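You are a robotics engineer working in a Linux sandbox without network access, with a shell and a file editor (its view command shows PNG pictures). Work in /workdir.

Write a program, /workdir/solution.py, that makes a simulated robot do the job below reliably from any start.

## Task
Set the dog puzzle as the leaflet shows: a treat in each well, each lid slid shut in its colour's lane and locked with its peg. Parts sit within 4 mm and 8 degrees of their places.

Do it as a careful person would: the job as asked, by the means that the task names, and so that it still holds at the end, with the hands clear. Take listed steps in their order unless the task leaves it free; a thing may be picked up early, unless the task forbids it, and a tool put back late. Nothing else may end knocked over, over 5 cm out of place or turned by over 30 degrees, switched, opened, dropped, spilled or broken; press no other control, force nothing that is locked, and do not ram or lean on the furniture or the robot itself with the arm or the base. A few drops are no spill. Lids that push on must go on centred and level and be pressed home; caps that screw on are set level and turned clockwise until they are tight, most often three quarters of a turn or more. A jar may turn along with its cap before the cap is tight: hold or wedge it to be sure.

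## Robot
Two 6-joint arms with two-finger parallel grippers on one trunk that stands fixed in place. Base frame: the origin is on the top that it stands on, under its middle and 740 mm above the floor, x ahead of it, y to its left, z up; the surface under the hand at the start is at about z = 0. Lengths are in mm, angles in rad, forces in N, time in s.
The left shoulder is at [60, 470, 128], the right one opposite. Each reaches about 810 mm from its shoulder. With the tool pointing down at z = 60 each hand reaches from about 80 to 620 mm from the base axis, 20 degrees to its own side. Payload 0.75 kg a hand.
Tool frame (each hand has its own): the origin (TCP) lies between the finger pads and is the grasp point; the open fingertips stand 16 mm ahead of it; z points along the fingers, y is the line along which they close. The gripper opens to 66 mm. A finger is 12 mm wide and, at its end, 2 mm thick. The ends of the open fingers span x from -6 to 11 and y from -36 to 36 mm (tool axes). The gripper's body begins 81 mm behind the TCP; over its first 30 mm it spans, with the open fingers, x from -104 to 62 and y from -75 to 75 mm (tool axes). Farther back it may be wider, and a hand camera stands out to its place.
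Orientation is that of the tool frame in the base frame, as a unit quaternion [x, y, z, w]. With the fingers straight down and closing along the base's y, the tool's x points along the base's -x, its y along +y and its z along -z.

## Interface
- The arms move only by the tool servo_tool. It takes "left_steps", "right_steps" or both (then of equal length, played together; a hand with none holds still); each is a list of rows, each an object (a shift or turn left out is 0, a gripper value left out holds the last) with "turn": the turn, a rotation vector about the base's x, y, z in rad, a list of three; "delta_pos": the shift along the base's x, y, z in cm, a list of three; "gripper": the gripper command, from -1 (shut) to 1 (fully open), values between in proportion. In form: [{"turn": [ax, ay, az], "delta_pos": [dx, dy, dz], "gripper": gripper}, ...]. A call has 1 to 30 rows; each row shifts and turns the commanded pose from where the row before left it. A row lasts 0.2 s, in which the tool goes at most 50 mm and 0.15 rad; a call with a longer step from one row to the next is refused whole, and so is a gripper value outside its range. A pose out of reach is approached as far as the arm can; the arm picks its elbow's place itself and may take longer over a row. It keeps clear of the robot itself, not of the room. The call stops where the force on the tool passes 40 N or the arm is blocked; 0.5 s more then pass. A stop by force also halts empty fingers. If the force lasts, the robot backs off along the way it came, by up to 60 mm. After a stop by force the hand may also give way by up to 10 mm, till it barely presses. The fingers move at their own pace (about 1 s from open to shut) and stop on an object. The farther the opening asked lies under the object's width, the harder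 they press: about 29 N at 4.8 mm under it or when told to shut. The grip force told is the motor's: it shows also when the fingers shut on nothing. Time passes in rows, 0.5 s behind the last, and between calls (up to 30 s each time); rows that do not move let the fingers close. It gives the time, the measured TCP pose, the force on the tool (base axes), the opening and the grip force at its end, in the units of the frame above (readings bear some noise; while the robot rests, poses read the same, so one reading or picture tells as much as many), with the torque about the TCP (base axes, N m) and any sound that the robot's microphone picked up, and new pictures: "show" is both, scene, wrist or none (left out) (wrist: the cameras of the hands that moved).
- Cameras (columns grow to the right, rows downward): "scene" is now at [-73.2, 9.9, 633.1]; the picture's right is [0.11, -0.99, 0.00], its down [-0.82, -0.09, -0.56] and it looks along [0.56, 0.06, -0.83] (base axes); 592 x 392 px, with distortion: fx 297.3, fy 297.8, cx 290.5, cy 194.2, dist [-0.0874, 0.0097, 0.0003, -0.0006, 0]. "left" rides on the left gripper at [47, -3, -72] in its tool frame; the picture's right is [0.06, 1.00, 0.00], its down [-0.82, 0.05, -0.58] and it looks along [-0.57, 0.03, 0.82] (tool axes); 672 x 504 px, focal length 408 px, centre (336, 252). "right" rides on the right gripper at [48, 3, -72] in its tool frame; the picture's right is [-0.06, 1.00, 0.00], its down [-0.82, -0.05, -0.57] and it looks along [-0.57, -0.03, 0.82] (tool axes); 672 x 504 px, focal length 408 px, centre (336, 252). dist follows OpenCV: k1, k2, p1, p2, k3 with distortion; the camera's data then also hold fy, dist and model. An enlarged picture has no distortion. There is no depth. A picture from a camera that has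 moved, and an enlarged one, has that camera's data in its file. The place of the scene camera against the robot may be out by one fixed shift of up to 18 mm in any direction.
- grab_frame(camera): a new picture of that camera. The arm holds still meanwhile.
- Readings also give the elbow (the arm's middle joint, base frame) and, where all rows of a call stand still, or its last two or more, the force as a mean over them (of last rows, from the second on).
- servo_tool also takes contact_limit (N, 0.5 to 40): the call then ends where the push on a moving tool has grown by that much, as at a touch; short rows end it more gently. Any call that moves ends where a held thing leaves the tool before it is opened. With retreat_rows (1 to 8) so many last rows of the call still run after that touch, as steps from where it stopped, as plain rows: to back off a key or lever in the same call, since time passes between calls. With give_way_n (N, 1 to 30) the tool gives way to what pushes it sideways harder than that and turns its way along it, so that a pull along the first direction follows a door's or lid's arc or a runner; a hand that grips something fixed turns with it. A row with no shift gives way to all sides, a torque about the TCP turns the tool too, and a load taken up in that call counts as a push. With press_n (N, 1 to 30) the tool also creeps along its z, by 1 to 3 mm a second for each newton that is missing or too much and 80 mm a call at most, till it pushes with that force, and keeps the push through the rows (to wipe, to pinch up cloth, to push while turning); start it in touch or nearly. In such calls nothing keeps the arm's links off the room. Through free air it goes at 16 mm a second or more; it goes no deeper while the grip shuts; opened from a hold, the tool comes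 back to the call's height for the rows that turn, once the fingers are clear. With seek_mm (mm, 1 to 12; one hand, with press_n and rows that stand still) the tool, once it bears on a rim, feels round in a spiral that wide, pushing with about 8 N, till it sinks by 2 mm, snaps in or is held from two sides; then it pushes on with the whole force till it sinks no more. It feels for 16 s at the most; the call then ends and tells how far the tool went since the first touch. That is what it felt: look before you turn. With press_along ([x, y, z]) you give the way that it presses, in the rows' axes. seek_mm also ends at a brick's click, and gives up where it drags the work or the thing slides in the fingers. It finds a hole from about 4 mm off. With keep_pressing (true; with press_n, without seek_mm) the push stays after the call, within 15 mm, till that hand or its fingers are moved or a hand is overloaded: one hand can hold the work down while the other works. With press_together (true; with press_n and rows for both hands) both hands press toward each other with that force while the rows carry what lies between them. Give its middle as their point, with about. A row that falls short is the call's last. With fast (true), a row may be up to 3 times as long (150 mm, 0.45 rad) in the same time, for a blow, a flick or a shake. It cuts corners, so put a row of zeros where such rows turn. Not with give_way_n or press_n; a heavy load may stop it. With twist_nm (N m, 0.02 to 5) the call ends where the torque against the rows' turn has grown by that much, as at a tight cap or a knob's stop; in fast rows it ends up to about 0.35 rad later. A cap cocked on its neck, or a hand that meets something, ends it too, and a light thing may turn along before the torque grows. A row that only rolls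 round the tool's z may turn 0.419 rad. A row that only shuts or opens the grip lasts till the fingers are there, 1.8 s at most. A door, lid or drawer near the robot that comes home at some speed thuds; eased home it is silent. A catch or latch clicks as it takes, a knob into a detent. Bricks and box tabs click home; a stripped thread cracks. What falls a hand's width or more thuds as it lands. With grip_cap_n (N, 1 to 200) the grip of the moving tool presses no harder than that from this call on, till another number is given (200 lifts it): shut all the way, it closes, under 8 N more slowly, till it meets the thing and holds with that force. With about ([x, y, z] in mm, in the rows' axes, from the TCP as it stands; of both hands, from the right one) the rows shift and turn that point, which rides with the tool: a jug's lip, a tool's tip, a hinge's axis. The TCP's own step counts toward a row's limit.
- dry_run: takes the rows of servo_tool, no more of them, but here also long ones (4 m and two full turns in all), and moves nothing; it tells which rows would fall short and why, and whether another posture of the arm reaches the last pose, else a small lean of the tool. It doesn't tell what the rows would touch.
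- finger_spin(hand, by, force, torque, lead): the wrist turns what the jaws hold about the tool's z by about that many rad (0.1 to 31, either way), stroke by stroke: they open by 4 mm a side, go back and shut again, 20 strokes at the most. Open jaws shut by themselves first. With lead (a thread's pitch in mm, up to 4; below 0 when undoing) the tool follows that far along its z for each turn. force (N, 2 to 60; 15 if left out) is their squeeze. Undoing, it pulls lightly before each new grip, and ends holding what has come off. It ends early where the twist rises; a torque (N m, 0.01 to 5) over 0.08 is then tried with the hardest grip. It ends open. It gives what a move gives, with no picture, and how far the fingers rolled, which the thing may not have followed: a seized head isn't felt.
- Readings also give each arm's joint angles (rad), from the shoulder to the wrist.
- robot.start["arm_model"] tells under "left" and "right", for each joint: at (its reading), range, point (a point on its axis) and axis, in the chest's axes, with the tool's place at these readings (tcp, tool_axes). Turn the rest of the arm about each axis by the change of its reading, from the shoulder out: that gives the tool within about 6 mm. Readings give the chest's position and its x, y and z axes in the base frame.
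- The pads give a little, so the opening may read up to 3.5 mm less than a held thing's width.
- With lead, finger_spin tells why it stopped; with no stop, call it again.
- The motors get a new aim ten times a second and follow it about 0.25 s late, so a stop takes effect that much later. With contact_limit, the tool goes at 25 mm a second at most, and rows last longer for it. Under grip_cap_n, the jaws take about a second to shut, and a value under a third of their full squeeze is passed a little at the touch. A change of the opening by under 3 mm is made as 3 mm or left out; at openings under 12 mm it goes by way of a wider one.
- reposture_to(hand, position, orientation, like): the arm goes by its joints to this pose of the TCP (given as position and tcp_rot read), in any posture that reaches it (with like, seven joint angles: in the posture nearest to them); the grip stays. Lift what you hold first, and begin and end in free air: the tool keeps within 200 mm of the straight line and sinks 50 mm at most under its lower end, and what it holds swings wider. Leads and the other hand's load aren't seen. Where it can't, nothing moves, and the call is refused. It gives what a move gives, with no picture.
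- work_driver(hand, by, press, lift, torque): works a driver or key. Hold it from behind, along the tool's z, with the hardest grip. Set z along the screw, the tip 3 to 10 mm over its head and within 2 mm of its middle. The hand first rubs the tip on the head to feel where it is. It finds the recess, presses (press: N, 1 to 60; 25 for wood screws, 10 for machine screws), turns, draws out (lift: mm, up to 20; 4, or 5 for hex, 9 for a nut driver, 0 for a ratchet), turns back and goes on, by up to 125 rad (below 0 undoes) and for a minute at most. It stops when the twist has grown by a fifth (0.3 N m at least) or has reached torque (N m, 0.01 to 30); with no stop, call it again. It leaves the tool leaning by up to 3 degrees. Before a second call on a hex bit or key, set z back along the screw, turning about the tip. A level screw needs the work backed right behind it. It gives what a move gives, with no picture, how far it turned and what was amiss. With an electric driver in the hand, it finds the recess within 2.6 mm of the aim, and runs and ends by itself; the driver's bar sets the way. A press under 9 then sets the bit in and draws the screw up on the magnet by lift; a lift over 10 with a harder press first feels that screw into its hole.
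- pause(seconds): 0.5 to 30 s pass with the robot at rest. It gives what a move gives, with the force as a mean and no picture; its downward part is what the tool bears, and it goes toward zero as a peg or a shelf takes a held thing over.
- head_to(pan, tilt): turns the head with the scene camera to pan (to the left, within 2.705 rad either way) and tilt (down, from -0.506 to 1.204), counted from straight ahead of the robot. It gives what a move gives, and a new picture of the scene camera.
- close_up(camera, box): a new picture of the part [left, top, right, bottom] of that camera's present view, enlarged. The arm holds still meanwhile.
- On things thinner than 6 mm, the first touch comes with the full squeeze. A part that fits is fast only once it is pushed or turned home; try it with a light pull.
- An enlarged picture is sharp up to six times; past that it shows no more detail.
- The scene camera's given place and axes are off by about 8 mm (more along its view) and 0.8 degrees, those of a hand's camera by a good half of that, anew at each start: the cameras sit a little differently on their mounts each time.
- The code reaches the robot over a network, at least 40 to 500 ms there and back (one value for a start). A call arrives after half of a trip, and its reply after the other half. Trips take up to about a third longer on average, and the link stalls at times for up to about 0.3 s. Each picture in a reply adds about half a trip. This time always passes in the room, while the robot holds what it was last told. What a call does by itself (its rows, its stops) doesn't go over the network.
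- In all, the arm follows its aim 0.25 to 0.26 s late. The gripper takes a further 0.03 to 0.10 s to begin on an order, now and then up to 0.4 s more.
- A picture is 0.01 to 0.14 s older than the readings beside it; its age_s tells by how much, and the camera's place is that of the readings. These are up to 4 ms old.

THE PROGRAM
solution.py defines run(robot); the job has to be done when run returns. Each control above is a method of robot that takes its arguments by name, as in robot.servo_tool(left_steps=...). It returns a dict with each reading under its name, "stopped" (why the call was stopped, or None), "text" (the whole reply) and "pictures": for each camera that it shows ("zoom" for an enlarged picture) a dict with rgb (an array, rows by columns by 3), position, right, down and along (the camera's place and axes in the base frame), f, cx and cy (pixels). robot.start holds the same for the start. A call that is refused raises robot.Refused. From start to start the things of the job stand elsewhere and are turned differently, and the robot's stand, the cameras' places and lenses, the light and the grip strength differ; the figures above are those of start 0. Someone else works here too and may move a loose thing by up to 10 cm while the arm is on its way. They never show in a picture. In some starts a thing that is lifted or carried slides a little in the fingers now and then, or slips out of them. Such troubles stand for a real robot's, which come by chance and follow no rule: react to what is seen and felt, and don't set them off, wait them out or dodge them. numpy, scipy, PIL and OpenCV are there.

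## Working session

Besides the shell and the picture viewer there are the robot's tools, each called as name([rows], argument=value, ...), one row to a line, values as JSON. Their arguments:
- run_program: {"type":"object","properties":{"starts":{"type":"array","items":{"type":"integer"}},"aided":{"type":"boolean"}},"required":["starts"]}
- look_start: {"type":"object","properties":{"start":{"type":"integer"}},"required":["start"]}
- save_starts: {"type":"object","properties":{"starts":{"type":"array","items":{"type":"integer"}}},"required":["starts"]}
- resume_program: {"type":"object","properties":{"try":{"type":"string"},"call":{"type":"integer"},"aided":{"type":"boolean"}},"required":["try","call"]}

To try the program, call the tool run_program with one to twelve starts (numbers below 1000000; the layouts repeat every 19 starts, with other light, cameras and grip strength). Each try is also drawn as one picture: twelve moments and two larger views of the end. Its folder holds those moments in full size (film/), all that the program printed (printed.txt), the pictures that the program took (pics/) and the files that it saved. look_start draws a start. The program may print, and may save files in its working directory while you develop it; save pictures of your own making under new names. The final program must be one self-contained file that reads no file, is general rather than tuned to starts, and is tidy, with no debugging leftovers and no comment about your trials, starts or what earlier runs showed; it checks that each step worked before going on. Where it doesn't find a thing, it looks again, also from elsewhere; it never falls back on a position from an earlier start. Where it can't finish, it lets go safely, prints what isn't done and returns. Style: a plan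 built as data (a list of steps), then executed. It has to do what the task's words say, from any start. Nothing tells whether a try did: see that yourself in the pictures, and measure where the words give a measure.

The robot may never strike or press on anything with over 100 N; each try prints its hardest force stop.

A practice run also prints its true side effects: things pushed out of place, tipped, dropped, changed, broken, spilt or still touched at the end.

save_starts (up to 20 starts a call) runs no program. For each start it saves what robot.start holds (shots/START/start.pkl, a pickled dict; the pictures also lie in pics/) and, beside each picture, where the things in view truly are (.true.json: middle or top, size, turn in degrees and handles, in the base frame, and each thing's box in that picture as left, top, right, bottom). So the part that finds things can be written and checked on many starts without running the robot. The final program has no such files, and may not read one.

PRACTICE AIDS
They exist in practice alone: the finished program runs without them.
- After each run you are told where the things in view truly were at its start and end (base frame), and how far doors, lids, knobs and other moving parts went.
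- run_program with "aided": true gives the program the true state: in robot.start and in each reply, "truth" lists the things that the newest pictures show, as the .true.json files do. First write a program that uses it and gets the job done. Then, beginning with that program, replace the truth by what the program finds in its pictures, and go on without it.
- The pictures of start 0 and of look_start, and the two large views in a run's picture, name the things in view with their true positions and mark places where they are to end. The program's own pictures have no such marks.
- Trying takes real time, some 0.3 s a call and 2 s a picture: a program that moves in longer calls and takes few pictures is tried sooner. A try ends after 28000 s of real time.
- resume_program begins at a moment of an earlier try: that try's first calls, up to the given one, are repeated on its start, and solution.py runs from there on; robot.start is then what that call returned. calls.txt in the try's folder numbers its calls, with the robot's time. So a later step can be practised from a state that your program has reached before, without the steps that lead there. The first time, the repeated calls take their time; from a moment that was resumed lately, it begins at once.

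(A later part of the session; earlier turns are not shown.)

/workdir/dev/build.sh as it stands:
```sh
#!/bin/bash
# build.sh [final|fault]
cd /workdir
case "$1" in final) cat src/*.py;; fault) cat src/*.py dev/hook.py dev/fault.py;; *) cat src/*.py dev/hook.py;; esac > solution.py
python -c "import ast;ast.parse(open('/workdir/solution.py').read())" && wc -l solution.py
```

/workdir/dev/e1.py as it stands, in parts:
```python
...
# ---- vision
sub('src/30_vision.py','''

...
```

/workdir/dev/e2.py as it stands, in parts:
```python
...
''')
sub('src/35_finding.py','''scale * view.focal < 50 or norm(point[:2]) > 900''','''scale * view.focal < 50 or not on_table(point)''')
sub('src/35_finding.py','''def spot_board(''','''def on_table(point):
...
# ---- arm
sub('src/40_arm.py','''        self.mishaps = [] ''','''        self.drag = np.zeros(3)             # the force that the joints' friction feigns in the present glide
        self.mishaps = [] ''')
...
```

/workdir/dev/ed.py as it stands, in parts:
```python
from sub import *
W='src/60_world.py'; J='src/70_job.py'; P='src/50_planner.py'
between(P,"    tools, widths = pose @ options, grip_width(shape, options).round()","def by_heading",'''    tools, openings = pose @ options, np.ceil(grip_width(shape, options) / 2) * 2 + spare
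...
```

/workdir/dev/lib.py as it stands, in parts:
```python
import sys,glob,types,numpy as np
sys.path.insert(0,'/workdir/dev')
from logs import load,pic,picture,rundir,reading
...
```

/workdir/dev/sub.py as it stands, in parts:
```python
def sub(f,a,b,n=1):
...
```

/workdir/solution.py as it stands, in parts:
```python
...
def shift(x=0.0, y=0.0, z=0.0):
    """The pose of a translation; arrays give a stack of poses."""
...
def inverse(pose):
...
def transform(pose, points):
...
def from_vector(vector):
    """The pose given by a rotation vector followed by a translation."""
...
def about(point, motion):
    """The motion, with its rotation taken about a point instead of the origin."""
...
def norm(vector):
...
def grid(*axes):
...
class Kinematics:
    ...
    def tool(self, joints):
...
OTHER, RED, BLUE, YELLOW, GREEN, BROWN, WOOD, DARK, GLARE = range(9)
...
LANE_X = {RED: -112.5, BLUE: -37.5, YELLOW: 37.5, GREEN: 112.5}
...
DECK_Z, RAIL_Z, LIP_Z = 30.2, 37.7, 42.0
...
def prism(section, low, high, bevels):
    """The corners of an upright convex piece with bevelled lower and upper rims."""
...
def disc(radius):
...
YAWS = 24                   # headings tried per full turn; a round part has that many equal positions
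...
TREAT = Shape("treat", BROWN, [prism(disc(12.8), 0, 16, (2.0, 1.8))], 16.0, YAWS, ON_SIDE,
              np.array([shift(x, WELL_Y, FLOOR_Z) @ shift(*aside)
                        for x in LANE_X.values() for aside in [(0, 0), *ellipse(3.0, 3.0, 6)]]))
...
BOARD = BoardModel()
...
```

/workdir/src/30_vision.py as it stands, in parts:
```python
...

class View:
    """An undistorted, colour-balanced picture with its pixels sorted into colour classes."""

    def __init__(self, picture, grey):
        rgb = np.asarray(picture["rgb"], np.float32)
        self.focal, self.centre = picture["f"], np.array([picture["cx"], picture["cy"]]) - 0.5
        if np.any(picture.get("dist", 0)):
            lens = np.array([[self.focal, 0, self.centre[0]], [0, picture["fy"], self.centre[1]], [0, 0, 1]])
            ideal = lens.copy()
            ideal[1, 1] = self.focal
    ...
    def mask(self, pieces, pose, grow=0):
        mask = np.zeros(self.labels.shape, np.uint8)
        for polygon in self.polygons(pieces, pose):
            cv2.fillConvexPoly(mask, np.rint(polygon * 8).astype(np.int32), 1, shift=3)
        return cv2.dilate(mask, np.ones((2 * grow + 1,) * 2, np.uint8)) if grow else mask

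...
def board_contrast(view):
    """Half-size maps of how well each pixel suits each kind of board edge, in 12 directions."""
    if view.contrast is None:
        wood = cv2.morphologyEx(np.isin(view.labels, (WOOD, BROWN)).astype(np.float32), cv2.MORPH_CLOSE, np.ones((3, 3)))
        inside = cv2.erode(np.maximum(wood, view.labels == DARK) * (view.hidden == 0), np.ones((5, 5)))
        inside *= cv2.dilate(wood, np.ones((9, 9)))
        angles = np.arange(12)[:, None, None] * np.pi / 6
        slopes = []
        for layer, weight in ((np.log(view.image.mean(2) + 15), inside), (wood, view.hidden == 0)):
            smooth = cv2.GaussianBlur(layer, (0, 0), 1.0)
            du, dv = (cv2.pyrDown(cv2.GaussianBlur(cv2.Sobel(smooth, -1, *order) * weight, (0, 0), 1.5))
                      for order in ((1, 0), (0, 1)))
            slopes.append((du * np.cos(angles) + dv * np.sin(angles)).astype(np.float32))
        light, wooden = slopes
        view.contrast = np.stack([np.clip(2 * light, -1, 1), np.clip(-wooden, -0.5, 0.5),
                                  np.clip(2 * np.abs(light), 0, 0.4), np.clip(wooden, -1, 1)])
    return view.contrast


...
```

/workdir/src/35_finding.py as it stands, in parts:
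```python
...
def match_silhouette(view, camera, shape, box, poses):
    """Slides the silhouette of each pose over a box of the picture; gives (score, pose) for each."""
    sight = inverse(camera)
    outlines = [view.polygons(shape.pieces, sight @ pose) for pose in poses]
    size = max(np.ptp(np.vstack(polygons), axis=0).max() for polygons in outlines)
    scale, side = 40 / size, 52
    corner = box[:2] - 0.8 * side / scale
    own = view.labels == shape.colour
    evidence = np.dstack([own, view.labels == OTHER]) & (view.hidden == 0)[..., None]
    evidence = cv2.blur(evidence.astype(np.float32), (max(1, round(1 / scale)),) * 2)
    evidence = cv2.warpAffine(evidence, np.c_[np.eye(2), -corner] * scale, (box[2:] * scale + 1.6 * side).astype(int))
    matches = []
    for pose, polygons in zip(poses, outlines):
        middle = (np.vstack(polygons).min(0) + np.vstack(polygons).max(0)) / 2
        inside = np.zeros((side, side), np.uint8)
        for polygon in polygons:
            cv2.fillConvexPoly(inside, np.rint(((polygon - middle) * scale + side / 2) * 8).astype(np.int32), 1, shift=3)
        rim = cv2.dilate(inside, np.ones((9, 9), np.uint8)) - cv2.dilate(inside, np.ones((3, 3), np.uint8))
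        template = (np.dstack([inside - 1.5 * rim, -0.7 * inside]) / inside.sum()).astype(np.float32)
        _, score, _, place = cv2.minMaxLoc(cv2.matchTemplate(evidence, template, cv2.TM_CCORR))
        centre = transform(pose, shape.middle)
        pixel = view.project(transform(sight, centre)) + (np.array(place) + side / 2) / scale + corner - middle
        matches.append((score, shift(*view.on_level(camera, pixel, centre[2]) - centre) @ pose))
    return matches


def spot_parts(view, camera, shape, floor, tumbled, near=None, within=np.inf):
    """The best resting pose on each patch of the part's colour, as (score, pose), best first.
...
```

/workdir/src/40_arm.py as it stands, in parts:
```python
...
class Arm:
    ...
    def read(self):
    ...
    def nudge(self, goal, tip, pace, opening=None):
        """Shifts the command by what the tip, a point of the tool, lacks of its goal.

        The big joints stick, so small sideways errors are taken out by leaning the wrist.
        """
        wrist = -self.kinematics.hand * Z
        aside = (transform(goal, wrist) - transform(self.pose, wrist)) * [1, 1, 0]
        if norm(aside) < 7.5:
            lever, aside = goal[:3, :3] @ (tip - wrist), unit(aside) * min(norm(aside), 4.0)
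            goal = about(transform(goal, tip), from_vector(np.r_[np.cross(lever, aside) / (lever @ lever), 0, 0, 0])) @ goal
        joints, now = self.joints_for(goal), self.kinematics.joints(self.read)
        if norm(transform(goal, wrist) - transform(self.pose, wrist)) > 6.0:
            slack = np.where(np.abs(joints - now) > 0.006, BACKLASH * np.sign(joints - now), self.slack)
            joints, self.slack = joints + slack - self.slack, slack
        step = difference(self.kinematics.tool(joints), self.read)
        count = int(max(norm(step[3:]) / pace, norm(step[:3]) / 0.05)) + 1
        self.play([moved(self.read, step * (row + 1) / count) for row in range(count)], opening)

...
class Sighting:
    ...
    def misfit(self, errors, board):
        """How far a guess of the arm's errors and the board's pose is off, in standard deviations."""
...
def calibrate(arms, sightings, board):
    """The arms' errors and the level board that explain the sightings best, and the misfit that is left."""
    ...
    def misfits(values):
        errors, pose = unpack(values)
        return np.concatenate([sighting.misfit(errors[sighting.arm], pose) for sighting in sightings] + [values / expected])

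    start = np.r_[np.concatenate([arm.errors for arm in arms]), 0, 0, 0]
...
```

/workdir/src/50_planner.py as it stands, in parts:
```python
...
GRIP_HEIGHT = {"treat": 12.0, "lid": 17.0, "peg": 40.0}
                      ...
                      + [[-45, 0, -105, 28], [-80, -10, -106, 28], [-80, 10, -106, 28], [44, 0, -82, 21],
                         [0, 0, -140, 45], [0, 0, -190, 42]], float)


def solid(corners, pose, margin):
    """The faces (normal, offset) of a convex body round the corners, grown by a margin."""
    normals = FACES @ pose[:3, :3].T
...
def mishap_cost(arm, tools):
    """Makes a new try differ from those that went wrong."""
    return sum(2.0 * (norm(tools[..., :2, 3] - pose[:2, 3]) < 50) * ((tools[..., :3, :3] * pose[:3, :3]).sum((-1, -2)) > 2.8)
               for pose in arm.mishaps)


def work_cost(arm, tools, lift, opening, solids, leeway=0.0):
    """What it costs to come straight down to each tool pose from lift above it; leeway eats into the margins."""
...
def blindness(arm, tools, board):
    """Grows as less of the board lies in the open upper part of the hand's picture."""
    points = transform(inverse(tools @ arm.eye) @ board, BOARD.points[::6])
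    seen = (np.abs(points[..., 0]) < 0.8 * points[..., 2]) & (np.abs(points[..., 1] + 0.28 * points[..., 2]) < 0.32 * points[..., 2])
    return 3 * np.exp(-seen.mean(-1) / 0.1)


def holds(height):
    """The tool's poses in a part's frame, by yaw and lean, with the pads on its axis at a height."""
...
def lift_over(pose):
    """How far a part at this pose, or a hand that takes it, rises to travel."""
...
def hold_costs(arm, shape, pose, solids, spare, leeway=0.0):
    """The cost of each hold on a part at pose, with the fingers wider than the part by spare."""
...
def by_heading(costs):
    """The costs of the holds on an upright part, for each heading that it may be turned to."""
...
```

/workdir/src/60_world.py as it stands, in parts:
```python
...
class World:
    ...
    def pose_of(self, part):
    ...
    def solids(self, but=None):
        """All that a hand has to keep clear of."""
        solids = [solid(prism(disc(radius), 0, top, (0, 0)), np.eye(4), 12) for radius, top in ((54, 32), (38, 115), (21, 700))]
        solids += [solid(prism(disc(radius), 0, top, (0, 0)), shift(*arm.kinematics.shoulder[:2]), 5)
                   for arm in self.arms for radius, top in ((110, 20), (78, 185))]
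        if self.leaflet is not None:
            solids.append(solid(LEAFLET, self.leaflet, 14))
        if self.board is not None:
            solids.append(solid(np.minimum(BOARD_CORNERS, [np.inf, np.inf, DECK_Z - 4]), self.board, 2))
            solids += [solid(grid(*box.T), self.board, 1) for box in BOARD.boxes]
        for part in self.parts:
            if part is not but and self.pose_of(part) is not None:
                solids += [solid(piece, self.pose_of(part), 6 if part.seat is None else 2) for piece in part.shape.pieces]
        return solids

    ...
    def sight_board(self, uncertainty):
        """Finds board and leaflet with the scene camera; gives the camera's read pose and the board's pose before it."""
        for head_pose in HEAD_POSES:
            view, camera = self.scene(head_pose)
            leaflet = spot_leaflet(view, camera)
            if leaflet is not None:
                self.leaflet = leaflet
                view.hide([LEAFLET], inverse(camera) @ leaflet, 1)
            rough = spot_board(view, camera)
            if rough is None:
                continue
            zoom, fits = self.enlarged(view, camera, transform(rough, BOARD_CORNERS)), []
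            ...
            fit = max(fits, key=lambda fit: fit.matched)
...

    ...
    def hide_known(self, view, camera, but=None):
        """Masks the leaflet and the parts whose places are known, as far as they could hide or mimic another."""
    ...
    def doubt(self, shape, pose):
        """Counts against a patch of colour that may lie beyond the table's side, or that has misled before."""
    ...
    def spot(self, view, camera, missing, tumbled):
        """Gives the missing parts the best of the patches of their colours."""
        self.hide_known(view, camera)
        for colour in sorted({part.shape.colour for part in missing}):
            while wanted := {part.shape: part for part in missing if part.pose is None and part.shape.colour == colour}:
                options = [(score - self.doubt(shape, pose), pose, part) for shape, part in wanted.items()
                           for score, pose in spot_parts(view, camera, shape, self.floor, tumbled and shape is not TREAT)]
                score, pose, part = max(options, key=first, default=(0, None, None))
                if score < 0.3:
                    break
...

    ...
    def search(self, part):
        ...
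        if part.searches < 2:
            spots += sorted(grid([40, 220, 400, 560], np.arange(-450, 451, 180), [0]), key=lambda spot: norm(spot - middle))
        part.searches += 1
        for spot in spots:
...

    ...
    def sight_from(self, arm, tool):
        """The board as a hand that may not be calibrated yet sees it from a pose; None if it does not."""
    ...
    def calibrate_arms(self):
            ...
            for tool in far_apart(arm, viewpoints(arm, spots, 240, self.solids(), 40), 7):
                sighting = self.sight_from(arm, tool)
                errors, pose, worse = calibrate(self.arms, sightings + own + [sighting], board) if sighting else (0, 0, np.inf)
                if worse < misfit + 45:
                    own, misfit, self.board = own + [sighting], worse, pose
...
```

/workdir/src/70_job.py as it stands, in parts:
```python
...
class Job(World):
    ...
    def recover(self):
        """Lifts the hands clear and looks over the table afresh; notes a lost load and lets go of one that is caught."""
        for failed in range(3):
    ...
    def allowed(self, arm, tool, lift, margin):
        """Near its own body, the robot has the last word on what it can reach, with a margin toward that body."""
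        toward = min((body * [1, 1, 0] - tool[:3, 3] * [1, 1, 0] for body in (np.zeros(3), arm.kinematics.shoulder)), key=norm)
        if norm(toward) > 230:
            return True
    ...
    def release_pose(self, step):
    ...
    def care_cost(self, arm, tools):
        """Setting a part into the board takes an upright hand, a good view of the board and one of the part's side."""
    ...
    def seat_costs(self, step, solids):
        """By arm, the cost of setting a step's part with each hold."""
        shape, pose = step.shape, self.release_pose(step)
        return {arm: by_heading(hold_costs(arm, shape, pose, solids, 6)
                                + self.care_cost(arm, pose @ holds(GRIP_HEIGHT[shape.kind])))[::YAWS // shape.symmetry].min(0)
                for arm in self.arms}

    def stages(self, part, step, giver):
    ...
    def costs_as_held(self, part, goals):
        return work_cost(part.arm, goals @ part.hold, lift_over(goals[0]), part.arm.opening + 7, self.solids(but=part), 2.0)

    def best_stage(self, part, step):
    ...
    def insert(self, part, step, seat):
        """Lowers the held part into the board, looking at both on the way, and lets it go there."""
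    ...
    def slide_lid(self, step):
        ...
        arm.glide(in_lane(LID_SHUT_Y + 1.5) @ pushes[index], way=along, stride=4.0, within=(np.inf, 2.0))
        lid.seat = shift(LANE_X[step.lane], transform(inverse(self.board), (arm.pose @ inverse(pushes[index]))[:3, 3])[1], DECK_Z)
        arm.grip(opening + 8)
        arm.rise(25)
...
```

```bash
cd /workdir/dev; cat > /tmp/e.py <<'EOF'
import sys; sys.path.insert(0,'/workdir/dev')
from sub import *
sub('src/30_vision.py','''        wood = cv2.morphologyEx(np.isin(view.labels, (WOOD, BROWN)).astype(np.float32), cv2.MORPH_CLOSE, np.ones((3, 3)))
''','''        wood = np.isin(view.labels, (WOOD, BROWN)).astype(np.float32)
        wood = cv2.morphologyEx(wood, cv2.MORPH_CLOSE, np.ones((3, 3)))
''')
sub('src/35_finding.py','''            cv2.fillConvexPoly(inside, np.rint(((polygon - middle) * scale + side / 2) * 8).astype(np.int32), 1, shift=3)
''','''            fill(inside, (polygon - middle) * scale + side / 2)
''')
sub('src/30_vision.py','''            cv2.fillConvexPoly(mask, np.rint(polygon * 8).astype(np.int32), 1, shift=3)
''','''            fill(mask, polygon)
''')
sub('src/30_vision.py','''class View:
''','''def fill(mask, polygon):
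    cv2.fillConvexPoly(mask, np.rint(polygon * 8).astype(np.int32), 1, shift=3)


class View:
''')
sub('src/40_arm.py','''            goal = about(transform(goal, tip), from_vector(np.r_[np.cross(lever, aside) / (lever @ lever), 0, 0, 0])) @ goal
''','''            lean = from_vector(np.r_[np.cross(lever, aside) / (lever @ lever), 0, 0, 0])
            goal = about(transform(goal, tip), lean) @ goal
''')
sub('src/40_arm.py','''        return np.concatenate([sighting.misfit(errors[sighting.arm], pose) for sighting in sightings] + [values / expected])
''','''        return np.concatenate([each.misfit(errors[each.arm], pose) for each in sightings] + [values / expected])
''')
sub('src/50_planner.py','''    return sum(2.0 * (norm(tools[..., :2, 3] - pose[:2, 3]) < 50) * ((tools[..., :3, :3] * pose[:3, :3]).sum((-1, -2)) > 2.8)
               for pose in arm.mishaps)
''','''    def alike(pose):
        return (norm(tools[..., :2, 3] - pose[:2, 3]) < 50) & ((tools[..., :3, :3] * pose[:3, :3]).sum((-1, -2)) > 2.8)

    return sum(2.0 * alike(pose) for pose in arm.mishaps)
''')
sub('src/50_planner.py','''    points = transform(inverse(tools @ arm.eye) @ board, BOARD.points[::6])
    seen = (np.abs(points[..., 0]) < 0.8 * points[..., 2]) & (np.abs(points[..., 1] + 0.28 * points[..., 2]) < 0.32 * points[..., 2])
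''','''    right, down, depth = np.moveaxis(transform(inverse(tools @ arm.eye) @ board, BOARD.points[::6]), -1, 0)
    seen = (np.abs(right) < 0.8 * depth) & (np.abs(down + 0.28 * depth) < 0.32 * depth)
''')
sub('src/60_world.py','''        solids = [solid(prism(disc(radius), 0, top, (0, 0)), np.eye(4), 12) for radius, top in ((54, 32), (38, 115), (21, 700))]
        solids += [solid(prism(disc(radius), 0, top, (0, 0)), shift(*arm.kinematics.shoulder[:2]), 5)
                   for arm in self.arms for radius, top in ((110, 20), (78, 185))]
''','''        solids = [solid(column, np.eye(4), 12) for column in MAST]
        solids += [solid(column, shift(*arm.kinematics.shoulder[:2]), 5) for arm in self.arms for column in SHOULDER]
''')
sub('src/50_planner.py','''                         [0, 0, -140, 45], [0, 0, -190, 42]], float)
''','''                         [0, 0, -140, 45], [0, 0, -190, 42]], float)
# The robot's own body, as upright columns.
MAST = [prism(disc(radius), 0, top, (0, 0)) for radius, top in ((54, 32), (38, 115), (21, 700))]
SHOULDER = [prism(disc(radius), 0, top, (0, 0)) for radius, top in ((110, 20), (78, 185))]
''')
sub('src/60_world.py','''                solids += [solid(piece, self.pose_of(part), 6 if part.seat is None else 2) for piece in part.shape.pieces]
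''','''                margin = 6 if part.seat is None else 2
                solids += [solid(piece, self.pose_of(part), margin) for piece in part.shape.pieces]
''')
sub('src/60_world.py','''gives the camera's read pose and the board's pose before it."""''','''gives its read pose and the board's pose before it."""''')
sub('src/60_world.py','''        self.hide_known(view, camera)
        for colour in sorted({part.shape.colour for part in missing}):
            while wanted := {part.shape: part for part in missing if part.pose is None and part.shape.colour == colour}:
                options = [(score - self.doubt(shape, pose), pose, part) for shape, part in wanted.items()
                           for score, pose in spot_parts(view, camera, shape, self.floor, tumbled and shape is not TREAT)]
''','''        self.hide_known(view, camera)
        for colour in sorted({part.shape.colour for part in missing}):
            sideways = tumbled and colour != TREAT.colour
            while wanted := {part.shape: part for part in missing if part.pose is None and part.shape.colour == colour}:
                options = [(score - self.doubt(shape, pose), pose, part) for shape, part in wanted.items()
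                           for score, pose in spot_parts(view, camera, shape, self.floor, sideways)]
''')
sub('src/60_world.py','''            spots += sorted(grid([40, 220, 400, 560], np.arange(-450, 451, 180), [0]), key=lambda spot: norm(spot - middle))
''','''            table = grid([40, 220, 400, 560], np.arange(-450, 451, 180), [0])
            spots += sorted(table, key=lambda spot: norm(spot - middle))
''')
sub('src/60_world.py','''                sighting = self.sight_from(arm, tool)
                errors, pose, worse = calibrate(self.arms, sightings + own + [sighting], board) if sighting else (0, 0, np.inf)
''','''                if not (sighting := self.sight_from(arm, tool)):
                    continue
                errors, pose, worse = calibrate(self.arms, sightings + own + [sighting], board)
''')
sub('src/70_job.py','''"""Lifts the hands clear and looks over the table afresh; notes a lost load and lets go of one that is caught."""''','''"""Lifts the hands clear and looks over the table afresh; notes a lost load and lets go of a caught one."""''')
sub('src/70_job.py','''        toward = min((body * [1, 1, 0] - tool[:3, 3] * [1, 1, 0] for body in (np.zeros(3), arm.kinematics.shoulder)), key=norm)
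''','''        toward = min(((body - tool[:3, 3]) * [1, 1, 0] for body in (np.zeros(3), arm.kinematics.shoulder)), key=norm)
''')
sub('src/70_job.py','''        shape, pose = step.shape, self.release_pose(step)
        return {arm: by_heading(hold_costs(arm, shape, pose, solids, 6)
                                + self.care_cost(arm, pose @ holds(GRIP_HEIGHT[shape.kind])))[::YAWS // shape.symmetry].min(0)
                for arm in self.arms}
''','''        shape, pose = step.shape, self.release_pose(step)
        tools = pose @ holds(GRIP_HEIGHT[shape.kind])
        costs = {arm: hold_costs(arm, shape, pose, solids, 6) + self.care_cost(arm, tools) for arm in self.arms}
        return {arm: by_heading(costs[arm])[::YAWS // shape.symmetry].min(0) for arm in self.arms}
''')
sub('src/70_job.py','''        return work_cost(part.arm, goals @ part.hold, lift_over(goals[0]), part.arm.opening + 7, self.solids(but=part), 2.0)
''','''        arm, solids = part.arm, self.solids(but=part)
        return work_cost(arm, goals @ part.hold, lift_over(goals[0]), arm.opening + 7, solids, 2.0)
''')
sub('src/70_job.py','''        lid.seat = shift(LANE_X[step.lane], transform(inverse(self.board), (arm.pose @ inverse(pushes[index]))[:3, 3])[1], DECK_Z)
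''','''        pushed = inverse(self.board) @ arm.pose @ inverse(pushes[index])
        lid.seat = shift(LANE_X[step.lane], pushed[1, 3], DECK_Z)
''')
s=open('/workdir/src/35_finding.py').read()
open('/workdir/src/35_finding.py','w').write(s.rstrip('\n')+'\n\n\n')
EOF
python /tmp/e.py; cd ..; awk 'length>120{print FILENAME":"FNR": "length}' src/*.py; dev/build.sh final
cat > /tmp/unused.py <<'EOF'
import ast,re,collections
s=open('/workdir/solution.py').read(); t=ast.parse(s)
words=collections.Counter(re.findall(r'[A-Za-z_]\w*',s))
for n in ast.walk(t):
    if isinstance(n,(ast.FunctionDef,ast.ClassDef)) and words[n.name]<2: print('unused def',n.name)
for n in t.body:
    if isinstance(n,ast.Assign):
        for x in ast.walk(n.targets[0]):
            if isinstance(x,ast.Name) and words[x.id]<2: print('unused const',x.id)
for f in ast.walk(t):
    if isinstance(f,ast.FunctionDef):
        st={x.id for x in ast.walk(f) if isinstance(x,ast.Name) and isinstance(x.ctx,ast.Store)}|{a.arg for a in f.args.args}
        ld={x.id for x in ast.walk(f) if isinstance(x,ast.Name) and isinstance(x.ctx,ast.Load)}
        u=st-ld-{'_','self'}
        if u: print(f.name,'unused',u)
attrs=collections.Counter((x.attr,type(x.ctx).__name__) for x in ast.walk(t) if isinstance(x,ast.Attribute))
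print('attr never read',{a for a,c in attrs if c=='Store' and (a,'Load') not in attrs})
import builtins
defined={x.id for x in ast.walk(t) if isinstance(x,ast.Name) and isinstance(x.ctx,ast.Store)}|{n.name for n in ast.walk(t) if isinstance(n,(ast.FunctionDef,ast.ClassDef))}|{a.arg for n in ast.walk(t) if isinstance(n,ast.arguments) for a in n.args+n.kwonlyargs+[x for x in (n.vararg,n.kwarg) if x]}|set(dir(builtins))|{'np','cv2','dataclass','least_squares','Rotation'}|{n.name for n in ast.walk(t) if isinstance(n,ast.ExceptHandler)}
print('undefined',{x.id for x in ast.walk(t) if isinstance(x,ast.Name)}-defined)
EOF
python /tmp/unused.py; cd dev; timeout 560 python t_plan.py 0 1 5 9 12
```

```text
1940 solution.py
unused def __str__
unused const Y
outline unused {'view'}
rate unused {'steps'}
attr never read set()
undefined set()
0: r0>l10/4.6 r10/4.4 r0/2.3 r0/2.3 l0/0.5 l10/2.0 r0/0.5 r20/2.4 l10/0.9 l20/2.9 r0/0.4 l0>r0/0.6 14s
1: r0>l0/2.3 r0>l0/2.3 r0>l0/2.2 r10/5.6 l10/0.8 l0/0.5 l0/0.4 l0/0.5 r0>l0/0.6 l0/0.4 r30/3.2 l10/1.5 20s
5: r0>l10/3.3 r10/3.3 r0/2.2 r0/2.3 l10/1.8 l0/0.5 l10/0.9 l20/3.0 r20/2.6 l0/0.4 r0/0.4 l30/3.9 9s
9: r0/2.3 r0/2.3 r0/2.2 r0/2.3 l0>r10/1.0 l20>r0/0.5 l20>r0/0.5 r20/2.1 r10/1.1 r30/4.2 r0/0.4 l0>r0/0.6 19s
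12: r0/2.3 r0/3.0 r0/2.5 r20/5.2 r20/1.8 l10/0.9 l0/0.4 l0/0.5 r0/0.5 l0/0.4 r10/1.1 l0/0.6 3s
```

```bash
cd /workdir; dev/build.sh; df -h /workdir | tail -1; du -sh runs
```

```text
2045 solution.py
/dev/vda        252G  2.3G   79G   3% /
801M	runs
```

run_program(starts=[115,103,104,105,109,110])

```text
start 115: the program ran to its end; ended at 1029 s after 677 calls; force stops 0; side effects: none; picture: runs/019_start115/film.png
truly, at the start (base frame, mm): dog puzzle board middle [325.0, 127.0, 21.0], turned -89.0 degrees; dog treat middle [333.0, -144.0, 12.0], turned -59.0 degrees; red sliding lid middle [207.0, 349.0, 16.0], turned 61.0 degrees; round peg middle [148.0, -213.0, 26.0], turned 40.0 degrees; dog treat middle [364.0, -196.0, 12.0], turned -59.0 degrees; blue sliding lid middle [384.0, 376.0, 16.0], turned -124.0 degrees; square peg middle [311.0, 399.0, 26.0], turned 78.0 degrees; dog treat middle [385.0, -113.0, 12.0], turned -59.0 degrees; yellow sliding lid middle [133.0, 172.0, 16.0], turned 20.0 degrees; six-sided peg middle [436.0, -288.0, 26.0], turned 102.0 degrees; dog treat middle [415.0, -165.0, 12.0], turned -59.0 degrees; green sliding lid middle [439.0, 488.0, 16.0], turned -81.0 degrees; oval peg middle [217.0, 528.0, 26.0], turned 107.0 degrees; leaflet middle [569.0, 204.0, 133.0], turned -96.0 degrees; treat dish middle [374.0, -155.0, 4.0], turned -59.0 degrees
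truly, at the end (base frame, mm): dog puzzle board middle [325.0, 127.0, 21.0], turned -89.0 degrees; red sliding lid middle [372.0, 241.0, 46.0], turned -89.0 degrees; round peg middle [320.0, 240.0, 36.0], turned -64.0 degrees; blue sliding lid middle [374.0, 166.0, 46.0], turned -89.0 degrees; square peg middle [322.0, 165.0, 36.0], turned -179.0 degrees; yellow sliding lid middle [376.0, 91.0, 46.0], turned -89.0 degrees; six-sided peg middle [324.0, 90.0, 36.0], turned -89.0 degrees; green sliding lid middle [377.0, 16.0, 46.0], turned -89.0 degrees; oval peg middle [326.0, 15.0, 36.0], turned -89.0 degrees; leaflet middle [569.0, 204.0, 133.0], turned -96.0 degrees; treat dish middle [374.0, -155.0, 4.0], turned -59.0 degrees
The puzzle is set.

start 103: the program ran to its end; ended at 1032 s after 584 calls; force stops 0; side effects: none; picture: runs/019_start103/film.png
truly, at the start (base frame, mm): dog puzzle board middle [347.0, -80.0, 21.0], turned 15.0 degrees; dog treat middle [344.0, -338.0, 12.0], turned -81.0 degrees; red sliding lid middle [374.0, 366.0, 16.0], turned -41.0 degrees; round peg middle [119.0, -220.0, 26.0], turned 95.0 degrees; dog treat middle [354.0, -397.0, 12.0], turned -81.0 degrees; blue sliding lid middle [435.0, 178.0, 16.0], turned -69.0 degrees; square peg middle [85.0, 164.0, 26.0], turned -120.0 degrees; dog treat middle [404.0, -329.0, 12.0], turned -81.0 degrees; yellow sliding lid middle [190.0, 148.0, 16.0], turned -158.0 degrees; six-sided peg middle [123.0, -44.0, 26.0], turned -174.0 degrees; dog treat middle [413.0, -388.0, 12.0], turned -81.0 degrees; green sliding lid middle [313.0, 123.0, 16.0], turned 7.0 degrees; oval peg middle [392.0, 250.0, 26.0], turned 61.0 degrees; treat dish middle [379.0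, -363.0, 4.0], turned -81.0 degrees; leaflet middle [667.0, -62.0, 133.0], turned -88.0 degrees
truly, at the end (base frame, mm): dog puzzle board middle [347.0, -80.0, 21.0], turned 15.0 degrees; dog treat middle [298.0, -44.0, 18.0], turned 24.0 degrees; red sliding lid middle [225.0, -61.0, 46.0], turned 16.0 degrees; round peg middle [238.0, -110.0, 36.0], turned -115.0 degrees; dog treat middle [444.0, -6.0, 18.0], turned -84.0 degrees; blue sliding lid middle [299.0, -41.0, 46.0], turned 15.0 degrees; square peg middle [310.0, -91.0, 36.0], turned 15.0 degrees; dog treat middle [225.0, -63.0, 18.0], turned -67.0 degrees; yellow sliding lid middle [371.0, -23.0, 46.0], turned -166.0 degrees; six-sided peg middle [383.0, -73.0, 36.0], turned -45.0 degrees; dog treat middle [371.0, -25.0, 18.0], turned -89.0 degrees; green sliding lid middle [442.0, -4.0, 46.0], turned 15.0 degrees; oval peg middle [456.0, -53.0, 36.0], turned 14.0 degrees; treat dish middle [379.0, -363.0, 4.0], turned -81.0 degrees
The puzzle is set.

start 104: the program ran to its end; ended at 1013 s after 640 calls; force stops 0; side effects: none; picture: runs/019_start104/film.png
truly, at the start (base frame, mm): dog puzzle board middle [361.0, -124.0, 21.0], turned -179.0 degrees; dog treat middle [363.0, -334.0, 12.0], turned -99.0 degrees; red sliding lid middle [359.0, 201.0, 16.0], turned 98.0 degrees; round peg middle [132.0, -110.0, 26.0], turned -86.0 degrees; dog treat middle [353.0, -393.0, 12.0], turned -99.0 degrees; blue sliding lid middle [579.0, 169.0, 16.0], turned -101.0 degrees; square peg middle [345.0, 97.0, 26.0], turned -111.0 degrees; dog treat middle [422.0, -344.0, 12.0], turned -99.0 degrees; yellow sliding lid middle [467.0, 46.0, 16.0], turned -72.0 degrees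; six-sided peg middle [238.0, -332.0, 26.0], turned 112.0 degrees; dog treat middle [412.0, -403.0, 12.0], turned -99.0 degrees; green sliding lid middle [253.0, 82.0, 16.0], turned -126.0 degrees; oval peg middle [307.0, 291.0, 26.0], turned 6.0 degrees; treat dish middle [388.0, -368.0, 4.0], turned -99.0 degrees; leaflet middle [664.0, -125.0, 133.0], turned -88.0 degrees
truly, at the end (base frame, mm): dog puzzle board middle [361.0, -124.0, 21.0], turned -179.0 degrees; dog treat middle [474.0, -171.0, 18.0], turned 137.0 degrees; red sliding lid middle [475.0, -172.0, 46.0], turned 1.0 degrees; round peg middle [473.0, -121.0, 36.0], turned -96.0 degrees; dog treat middle [324.0, -174.0, 18.0], turned 129.0 degrees; blue sliding lid middle [400.0, -173.0, 46.0], turned -178.0 degrees; square peg middle [399.0, -123.0, 36.0], turned -90.0 degrees; dog treat middle [398.0, -172.0, 18.0], turned 156.0 degrees; yellow sliding lid middle [325.0, -175.0, 46.0], turned -179.0 degrees; six-sided peg middle [324.0, -124.0, 36.0], turned -118.0 degrees; dog treat middle [248.0, -175.0, 18.0], turned 144.0 degrees; green sliding lid middle [249.0, -177.0, 46.0], turned 1.0 degrees; oval peg middle [249.0, -125.0, 36.0], turned 1.0 degrees; treat dish middle [388.0, -368.0, 4.0], turned -99.0 degrees
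The puzzle is set.

start 105: the program ran to its end; ended at 1079 s after 602 calls; force stops 0; side effects: none; picture: runs/019_start105/film.png
truly, at the start (base frame, mm): dog puzzle board middle [310.0, -34.0, 21.0], turned -89.0 degrees; dog treat middle [281.0, -303.0, 12.0], turned -81.0 degrees; red sliding lid middle [280.0, 184.0, 16.0], turned 4.0 degrees; round peg middle [189.0, -291.0, 26.0], turned -19.0 degrees; dog treat middle [290.0, -362.0, 12.0], turned -81.0 degrees; blue sliding lid middle [-12.0, 257.0, 16.0], turned 8.0 degrees; square peg middle [441.0, 137.0, 26.0], turned -80.0 degrees; dog treat middle [340.0, -294.0, 12.0], turned -81.0 degrees; yellow sliding lid middle [445.0, 261.0, 16.0], turned -77.0 degrees; six-sided peg middle [476.0, -142.0, 26.0], turned 167.0 degrees; dog treat middle [350.0, -353.0, 12.0], turned -81.0 degrees; green sliding lid middle [138.0, 94.0, 16.0], turned -77.0 degrees; oval peg middle [442.0, 26.0, 26.0], turned -70.0 degrees; leaflet middle [615.0, 17.0, 133.0], turned -88.0 degrees; treat dish middle [315.0, -328.0, 4.0], turned -81.0 degrees
truly, at the end (base frame, mm): dog puzzle board middle [310.0, -34.0, 21.0], turned -89.0 degrees; red sliding lid middle [359.0, 78.0, 46.0], turned -89.0 degrees; round peg middle [307.0, 78.0, 36.0], turned 118.0 degrees; blue sliding lid middle [360.0, 3.0, 46.0], turned 91.0 degrees; square peg middle [308.0, 4.0, 36.0], turned -89.0 degrees; yellow sliding lid middle [360.0, -71.0, 46.0], turned -89.0 degrees; six-sided peg middle [309.0, -72.0, 36.0], turned 150.0 degrees; green sliding lid middle [361.0, -146.0, 46.0], turned -89.0 degrees; oval peg middle [311.0, -147.0, 36.0], turned -90.0 degrees; treat dish middle [315.0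, -328.0, 4.0], turned -81.0 degrees
The puzzle is set.

start 109: the program ran to its end; ended at 1110 s after 645 calls; force stops 0; side effects: none; picture: runs/019_start109/film.png
truly, at the start (base frame, mm): dog puzzle board middle [323.0, -36.0, 21.0], turned -94.0 degrees; dog treat middle [246.0, -295.0, 12.0], turned -91.0 degrees; red sliding lid middle [510.0, 284.0, 16.0], turned 174.0 degrees; round peg middle [184.0, -137.0, 26.0], turned -77.0 degrees; dog treat middle [245.0, -355.0, 12.0], turned -91.0 degrees; blue sliding lid middle [116.0, 32.0, 16.0], turned 33.0 degrees; square peg middle [401.0, 217.0, 26.0], turned -69.0 degrees; dog treat middle [306.0, -296.0, 12.0], turned -91.0 degrees; yellow sliding lid middle [503.0, 82.0, 16.0], turned -34.0 degrees; six-sided peg middle [512.0, -143.0, 26.0], turned -156.0 degrees; dog treat middle [305.0, -356.0, 12.0], turned -91.0 degrees; green sliding lid middle [412.0, 366.0, 16.0], turned 98.0 degrees; oval peg middle [313.0, 178.0, 26.0], turned 63.0 degrees; treat dish middle [276.0, -326.0, 4.0], turned -91.0 degrees; leaflet middle [658.0, -31.0, 133.0], turned -91.0 degrees
truly, at the end (base frame, mm): dog puzzle board middle [319.0, -79.0, 21.0], turned -94.0 degrees; dog treat middle [369.0, -45.0, 18.0], turned 94.0 degrees; red sliding lid middle [377.0, 30.0, 46.0], turned -94.0 degrees; round peg middle [326.0, 33.0, 36.0], turned -79.0 degrees; blue sliding lid middle [372.0, -46.0, 46.0], turned 86.0 degrees; square peg middle [321.0, -42.0, 36.0], turned 87.0 degrees; yellow sliding lid middle [367.0, -119.0, 46.0], turned -94.0 degrees; six-sided peg middle [316.0, -116.0, 36.0], turned -34.0 degrees; green sliding lid middle [362.0, -195.0, 46.0], turned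 86.0 degrees; oval peg middle [311.0, -192.0, 36.0], turned -94.0 degrees; treat dish middle [276.0, -326.0, 4.0], turned -91.0 degrees
While trying to put a treat into the red lane's well: the board is not where it was.
The puzzle is set.

start 110: the program ran to its end; ended at 1198 s after 635 calls; force stops 0; side effects: none; picture: runs/019_start110/film.png
truly, at the start (base frame, mm): dog puzzle board middle [409.0, 5.0, 21.0], turned 84.0 degrees; dog treat middle [315.0, -297.0, 12.0], turned -77.0 degrees; red sliding lid middle [242.0, 203.0, 16.0], turned -69.0 degrees; round peg middle [204.0, -359.0, 26.0], turned 97.0 degrees; dog treat middle [329.0, -356.0, 12.0], turned -77.0 degrees; blue sliding lid middle [164.0, 110.0, 16.0], turned -106.0 degrees; square peg middle [195.0, -21.0, 26.0], turned -103.0 degrees; dog treat middle [373.0, -284.0, 12.0], turned -77.0 degrees; yellow sliding lid middle [351.0, 294.0, 16.0], turned 95.0 degrees; six-sided peg middle [515.0, -296.0, 26.0], turned 160.0 degrees; dog treat middle [387.0, -342.0, 12.0], turned -77.0 degrees; green sliding lid middle [140.0, 263.0, 16.0], turned -32.0 degrees; oval peg middle [502.0, 357.0, 26.0], turned -64.0 degrees; treat dish middle [351.0, -320.0, 4.0], turned -77.0 degrees; leaflet middle [645.0, 28.0, 133.0], turned -93.0 degrees
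truly, at the end (base frame, mm): dog puzzle board middle [409.0, 5.0, 21.0], turned 84.0 degrees; red sliding lid middle [348.0, -100.0, 46.0], turned 84.0 degrees; round peg middle [398.0, -106.0, 36.0], turned -120.0 degrees; blue sliding lid middle [355.0, -26.0, 46.0], turned -96.0 degrees; square peg middle [405.0, -33.0, 36.0], turned -96.0 degrees; yellow sliding lid middle [363.0, 47.0, 46.0], turned 84.0 degrees; six-sided peg middle [414.0, 42.0, 36.0], turned -156.0 degrees; green sliding lid middle [371.0, 123.0, 46.0], turned -96.0 degrees; oval peg middle [422.0, 117.0, 36.0], turned 85.0 degrees; treat dish middle [351.0, -320.0, 4.0], turned -77.0 degrees
The puzzle is set.
```

```bash
cd /workdir/dev; cat rep.py | head -40; python rep.py 019 2>&1 | cut -c1-220 | head -60; ls ../runs/019_start115
```

```text
# rep.py RUNPREFIX... : anomalies per run
import sys,glob,re,pickle,numpy as np
for d in sorted(sum((glob.glob(f'/workdir/runs/{p}*') for p in sys.argv[1:]),[])):
    D=open(d+'/dbg.txt').read().split('\n'); L=pickle.load(open(d+'/log.pkl','rb')); out=[]; step=''; tre=[]; grips=[]
    for n,(name,k,o) in enumerate(L):
        for l in o.get('text','').split('\n'):
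            if l.startswith('heard') or 'out of reach' in l or 'stopped' in l: out.append((n,l[:110]))
    looks=0
    for i,l in enumerate(D):
        if not l.strip() or not l.split()[0].isdigit(): continue
        n=int(l.split()[0])
        if 'STEP' in l: step=l.split('STEP')[1].strip()
        if l.endswith('insert'): looks=0
        if ' load ' in l:
            looks+=1; sh=[int(a)/max(1,int(b)) for a,b in re.findall(r'(\d+)/(\d+)',l)]
            if max(sh)<0.7: out.append((n,'weak '+step[:22]+re.sub(' +',' ',l[9:100])))
            if looks==3: out.append((n,'entry retry '+step))
        if 'SETBACK' in l or 'ROUTE' in l or 'hookerr' in l or 'CRASH' in l: out.append((n,l[10:130].strip()))
        if 'grip' in l or 'recover' in l: looks=-9
        if ' seat ' in l and 'true' in l and 'treat' in step:
            t=np.array(re.search(r'true\((.*?)\)',l)[1].split(),float); tre.append(round(float(np.hypot(min(abs(t[0]-x) for x in(-112.5,-37.5,37.5,112.5)),t[1]-48.1)),1))
        if l[9:].strip().startswith('board '):
            a,b=map(int,re.findall(r'(\d+)/(\d+)',l)[0])
            if a<0.6*b or a<60: out.append((n,'weak '+re.sub(' +',' ',l[9:70])))
    cal=[l for l in D if ' cal ' in l]
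    F=max(np.linalg.norm(o[s+'_contact_force']) for _,_,o in L if 'left_contact_force' in o for s in('left','right'))
    print('==',d.split('/')[-1],'treats',tre,'cals',len(cal),re.search(r'chi \S+',cal[-1])[0],'maxF %.0f'%F)
    for n,t in sorted(out): print('  ',n,t)
== 019_start103 treats [] cals 8 chi 24.4 maxF 17
   282 weak lay the yellow lid int load 0/146 97/155 pad (-1.8 -1.6 27.2) lean -29.8 side 0.6 (394.7 -86.3 84.0) h14.0 t1.6
   342 weak  board 48/58 18/51 35/112 (353.9 -83.5 1.0) h14.3 t0.0
   370 weak  board 58/61 0/0 34/147 (354.3 -83.6 0.1) h14.0 t0.0
== 019_start104 treats [] cals 8 chi 15.1 maxF 18
   125 weak put a treat into the g load 5/102 51/103 pad (-0.2 0.3 10.3) lean -0.6 side -0.1 (410.3 -402.3 81.7) h-2.3 t0.7
   544 entry retry lock the yellow lid with its peg
== 019_start105 treats [] cals 8 chi 24.1 maxF 22
   318 entry retry lay the yellow lid into its lane
   417 weak  board 56/68 33/144 5/15 (306.0 -33.0 -0.7) h-89.2 t0.0
   423 weak  board 42/63 33/118 5/18 (305.9 -32.6 0.4) h-89.3 t0.0
   440 weak  board 47/57 30/201 3/13 (305.9 -32.2 -0.9) h-89.5 t0.0
== 019_start109 treats [] cals 8 chi 37.6 maxF 18
   75 SETBACK watch_board the board is not where it was
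   75 weak  board 12/122 9/172 4/24 (323.8 -33.2 0.0) h-94.4 t0.0
   449 weak  board 53/61 32/103 0/0 (320.3 -76.3 -0.4) h-94.0 t0.0
   453 weak  board 38/58 34/110 0/0 (320.0 -76.4 -0.1) h-94.1 t0.0
   474 weak  board 54/63 37/198 0/0 (320.7 -75.8 -0.8) h-93.9 t0.0
== 019_start110 treats [] cals 8 chi 27.0 maxF 19
   369 entry retry lay the yellow lid into its lane
   595 weak  board 58/74 0/0 33/95 (404.4 5.4 -0.5) h84.1 t0.0
   600 weak  board 35/50 0/0 17/100 (405.5 4.5 -0.2) h84.4 t0.0
== 019_start115 treats [] cals 8 chi 20.7 maxF 18
   79 weak  board 58/93 41/119 2/22 (330.8 124.7 0.3) h-88.8 t0.0
calls.txt
cases.pkl
dbg.txt
film
film.png
log.pkl
ov.pkl
pics
printed.txt
solution.py
```

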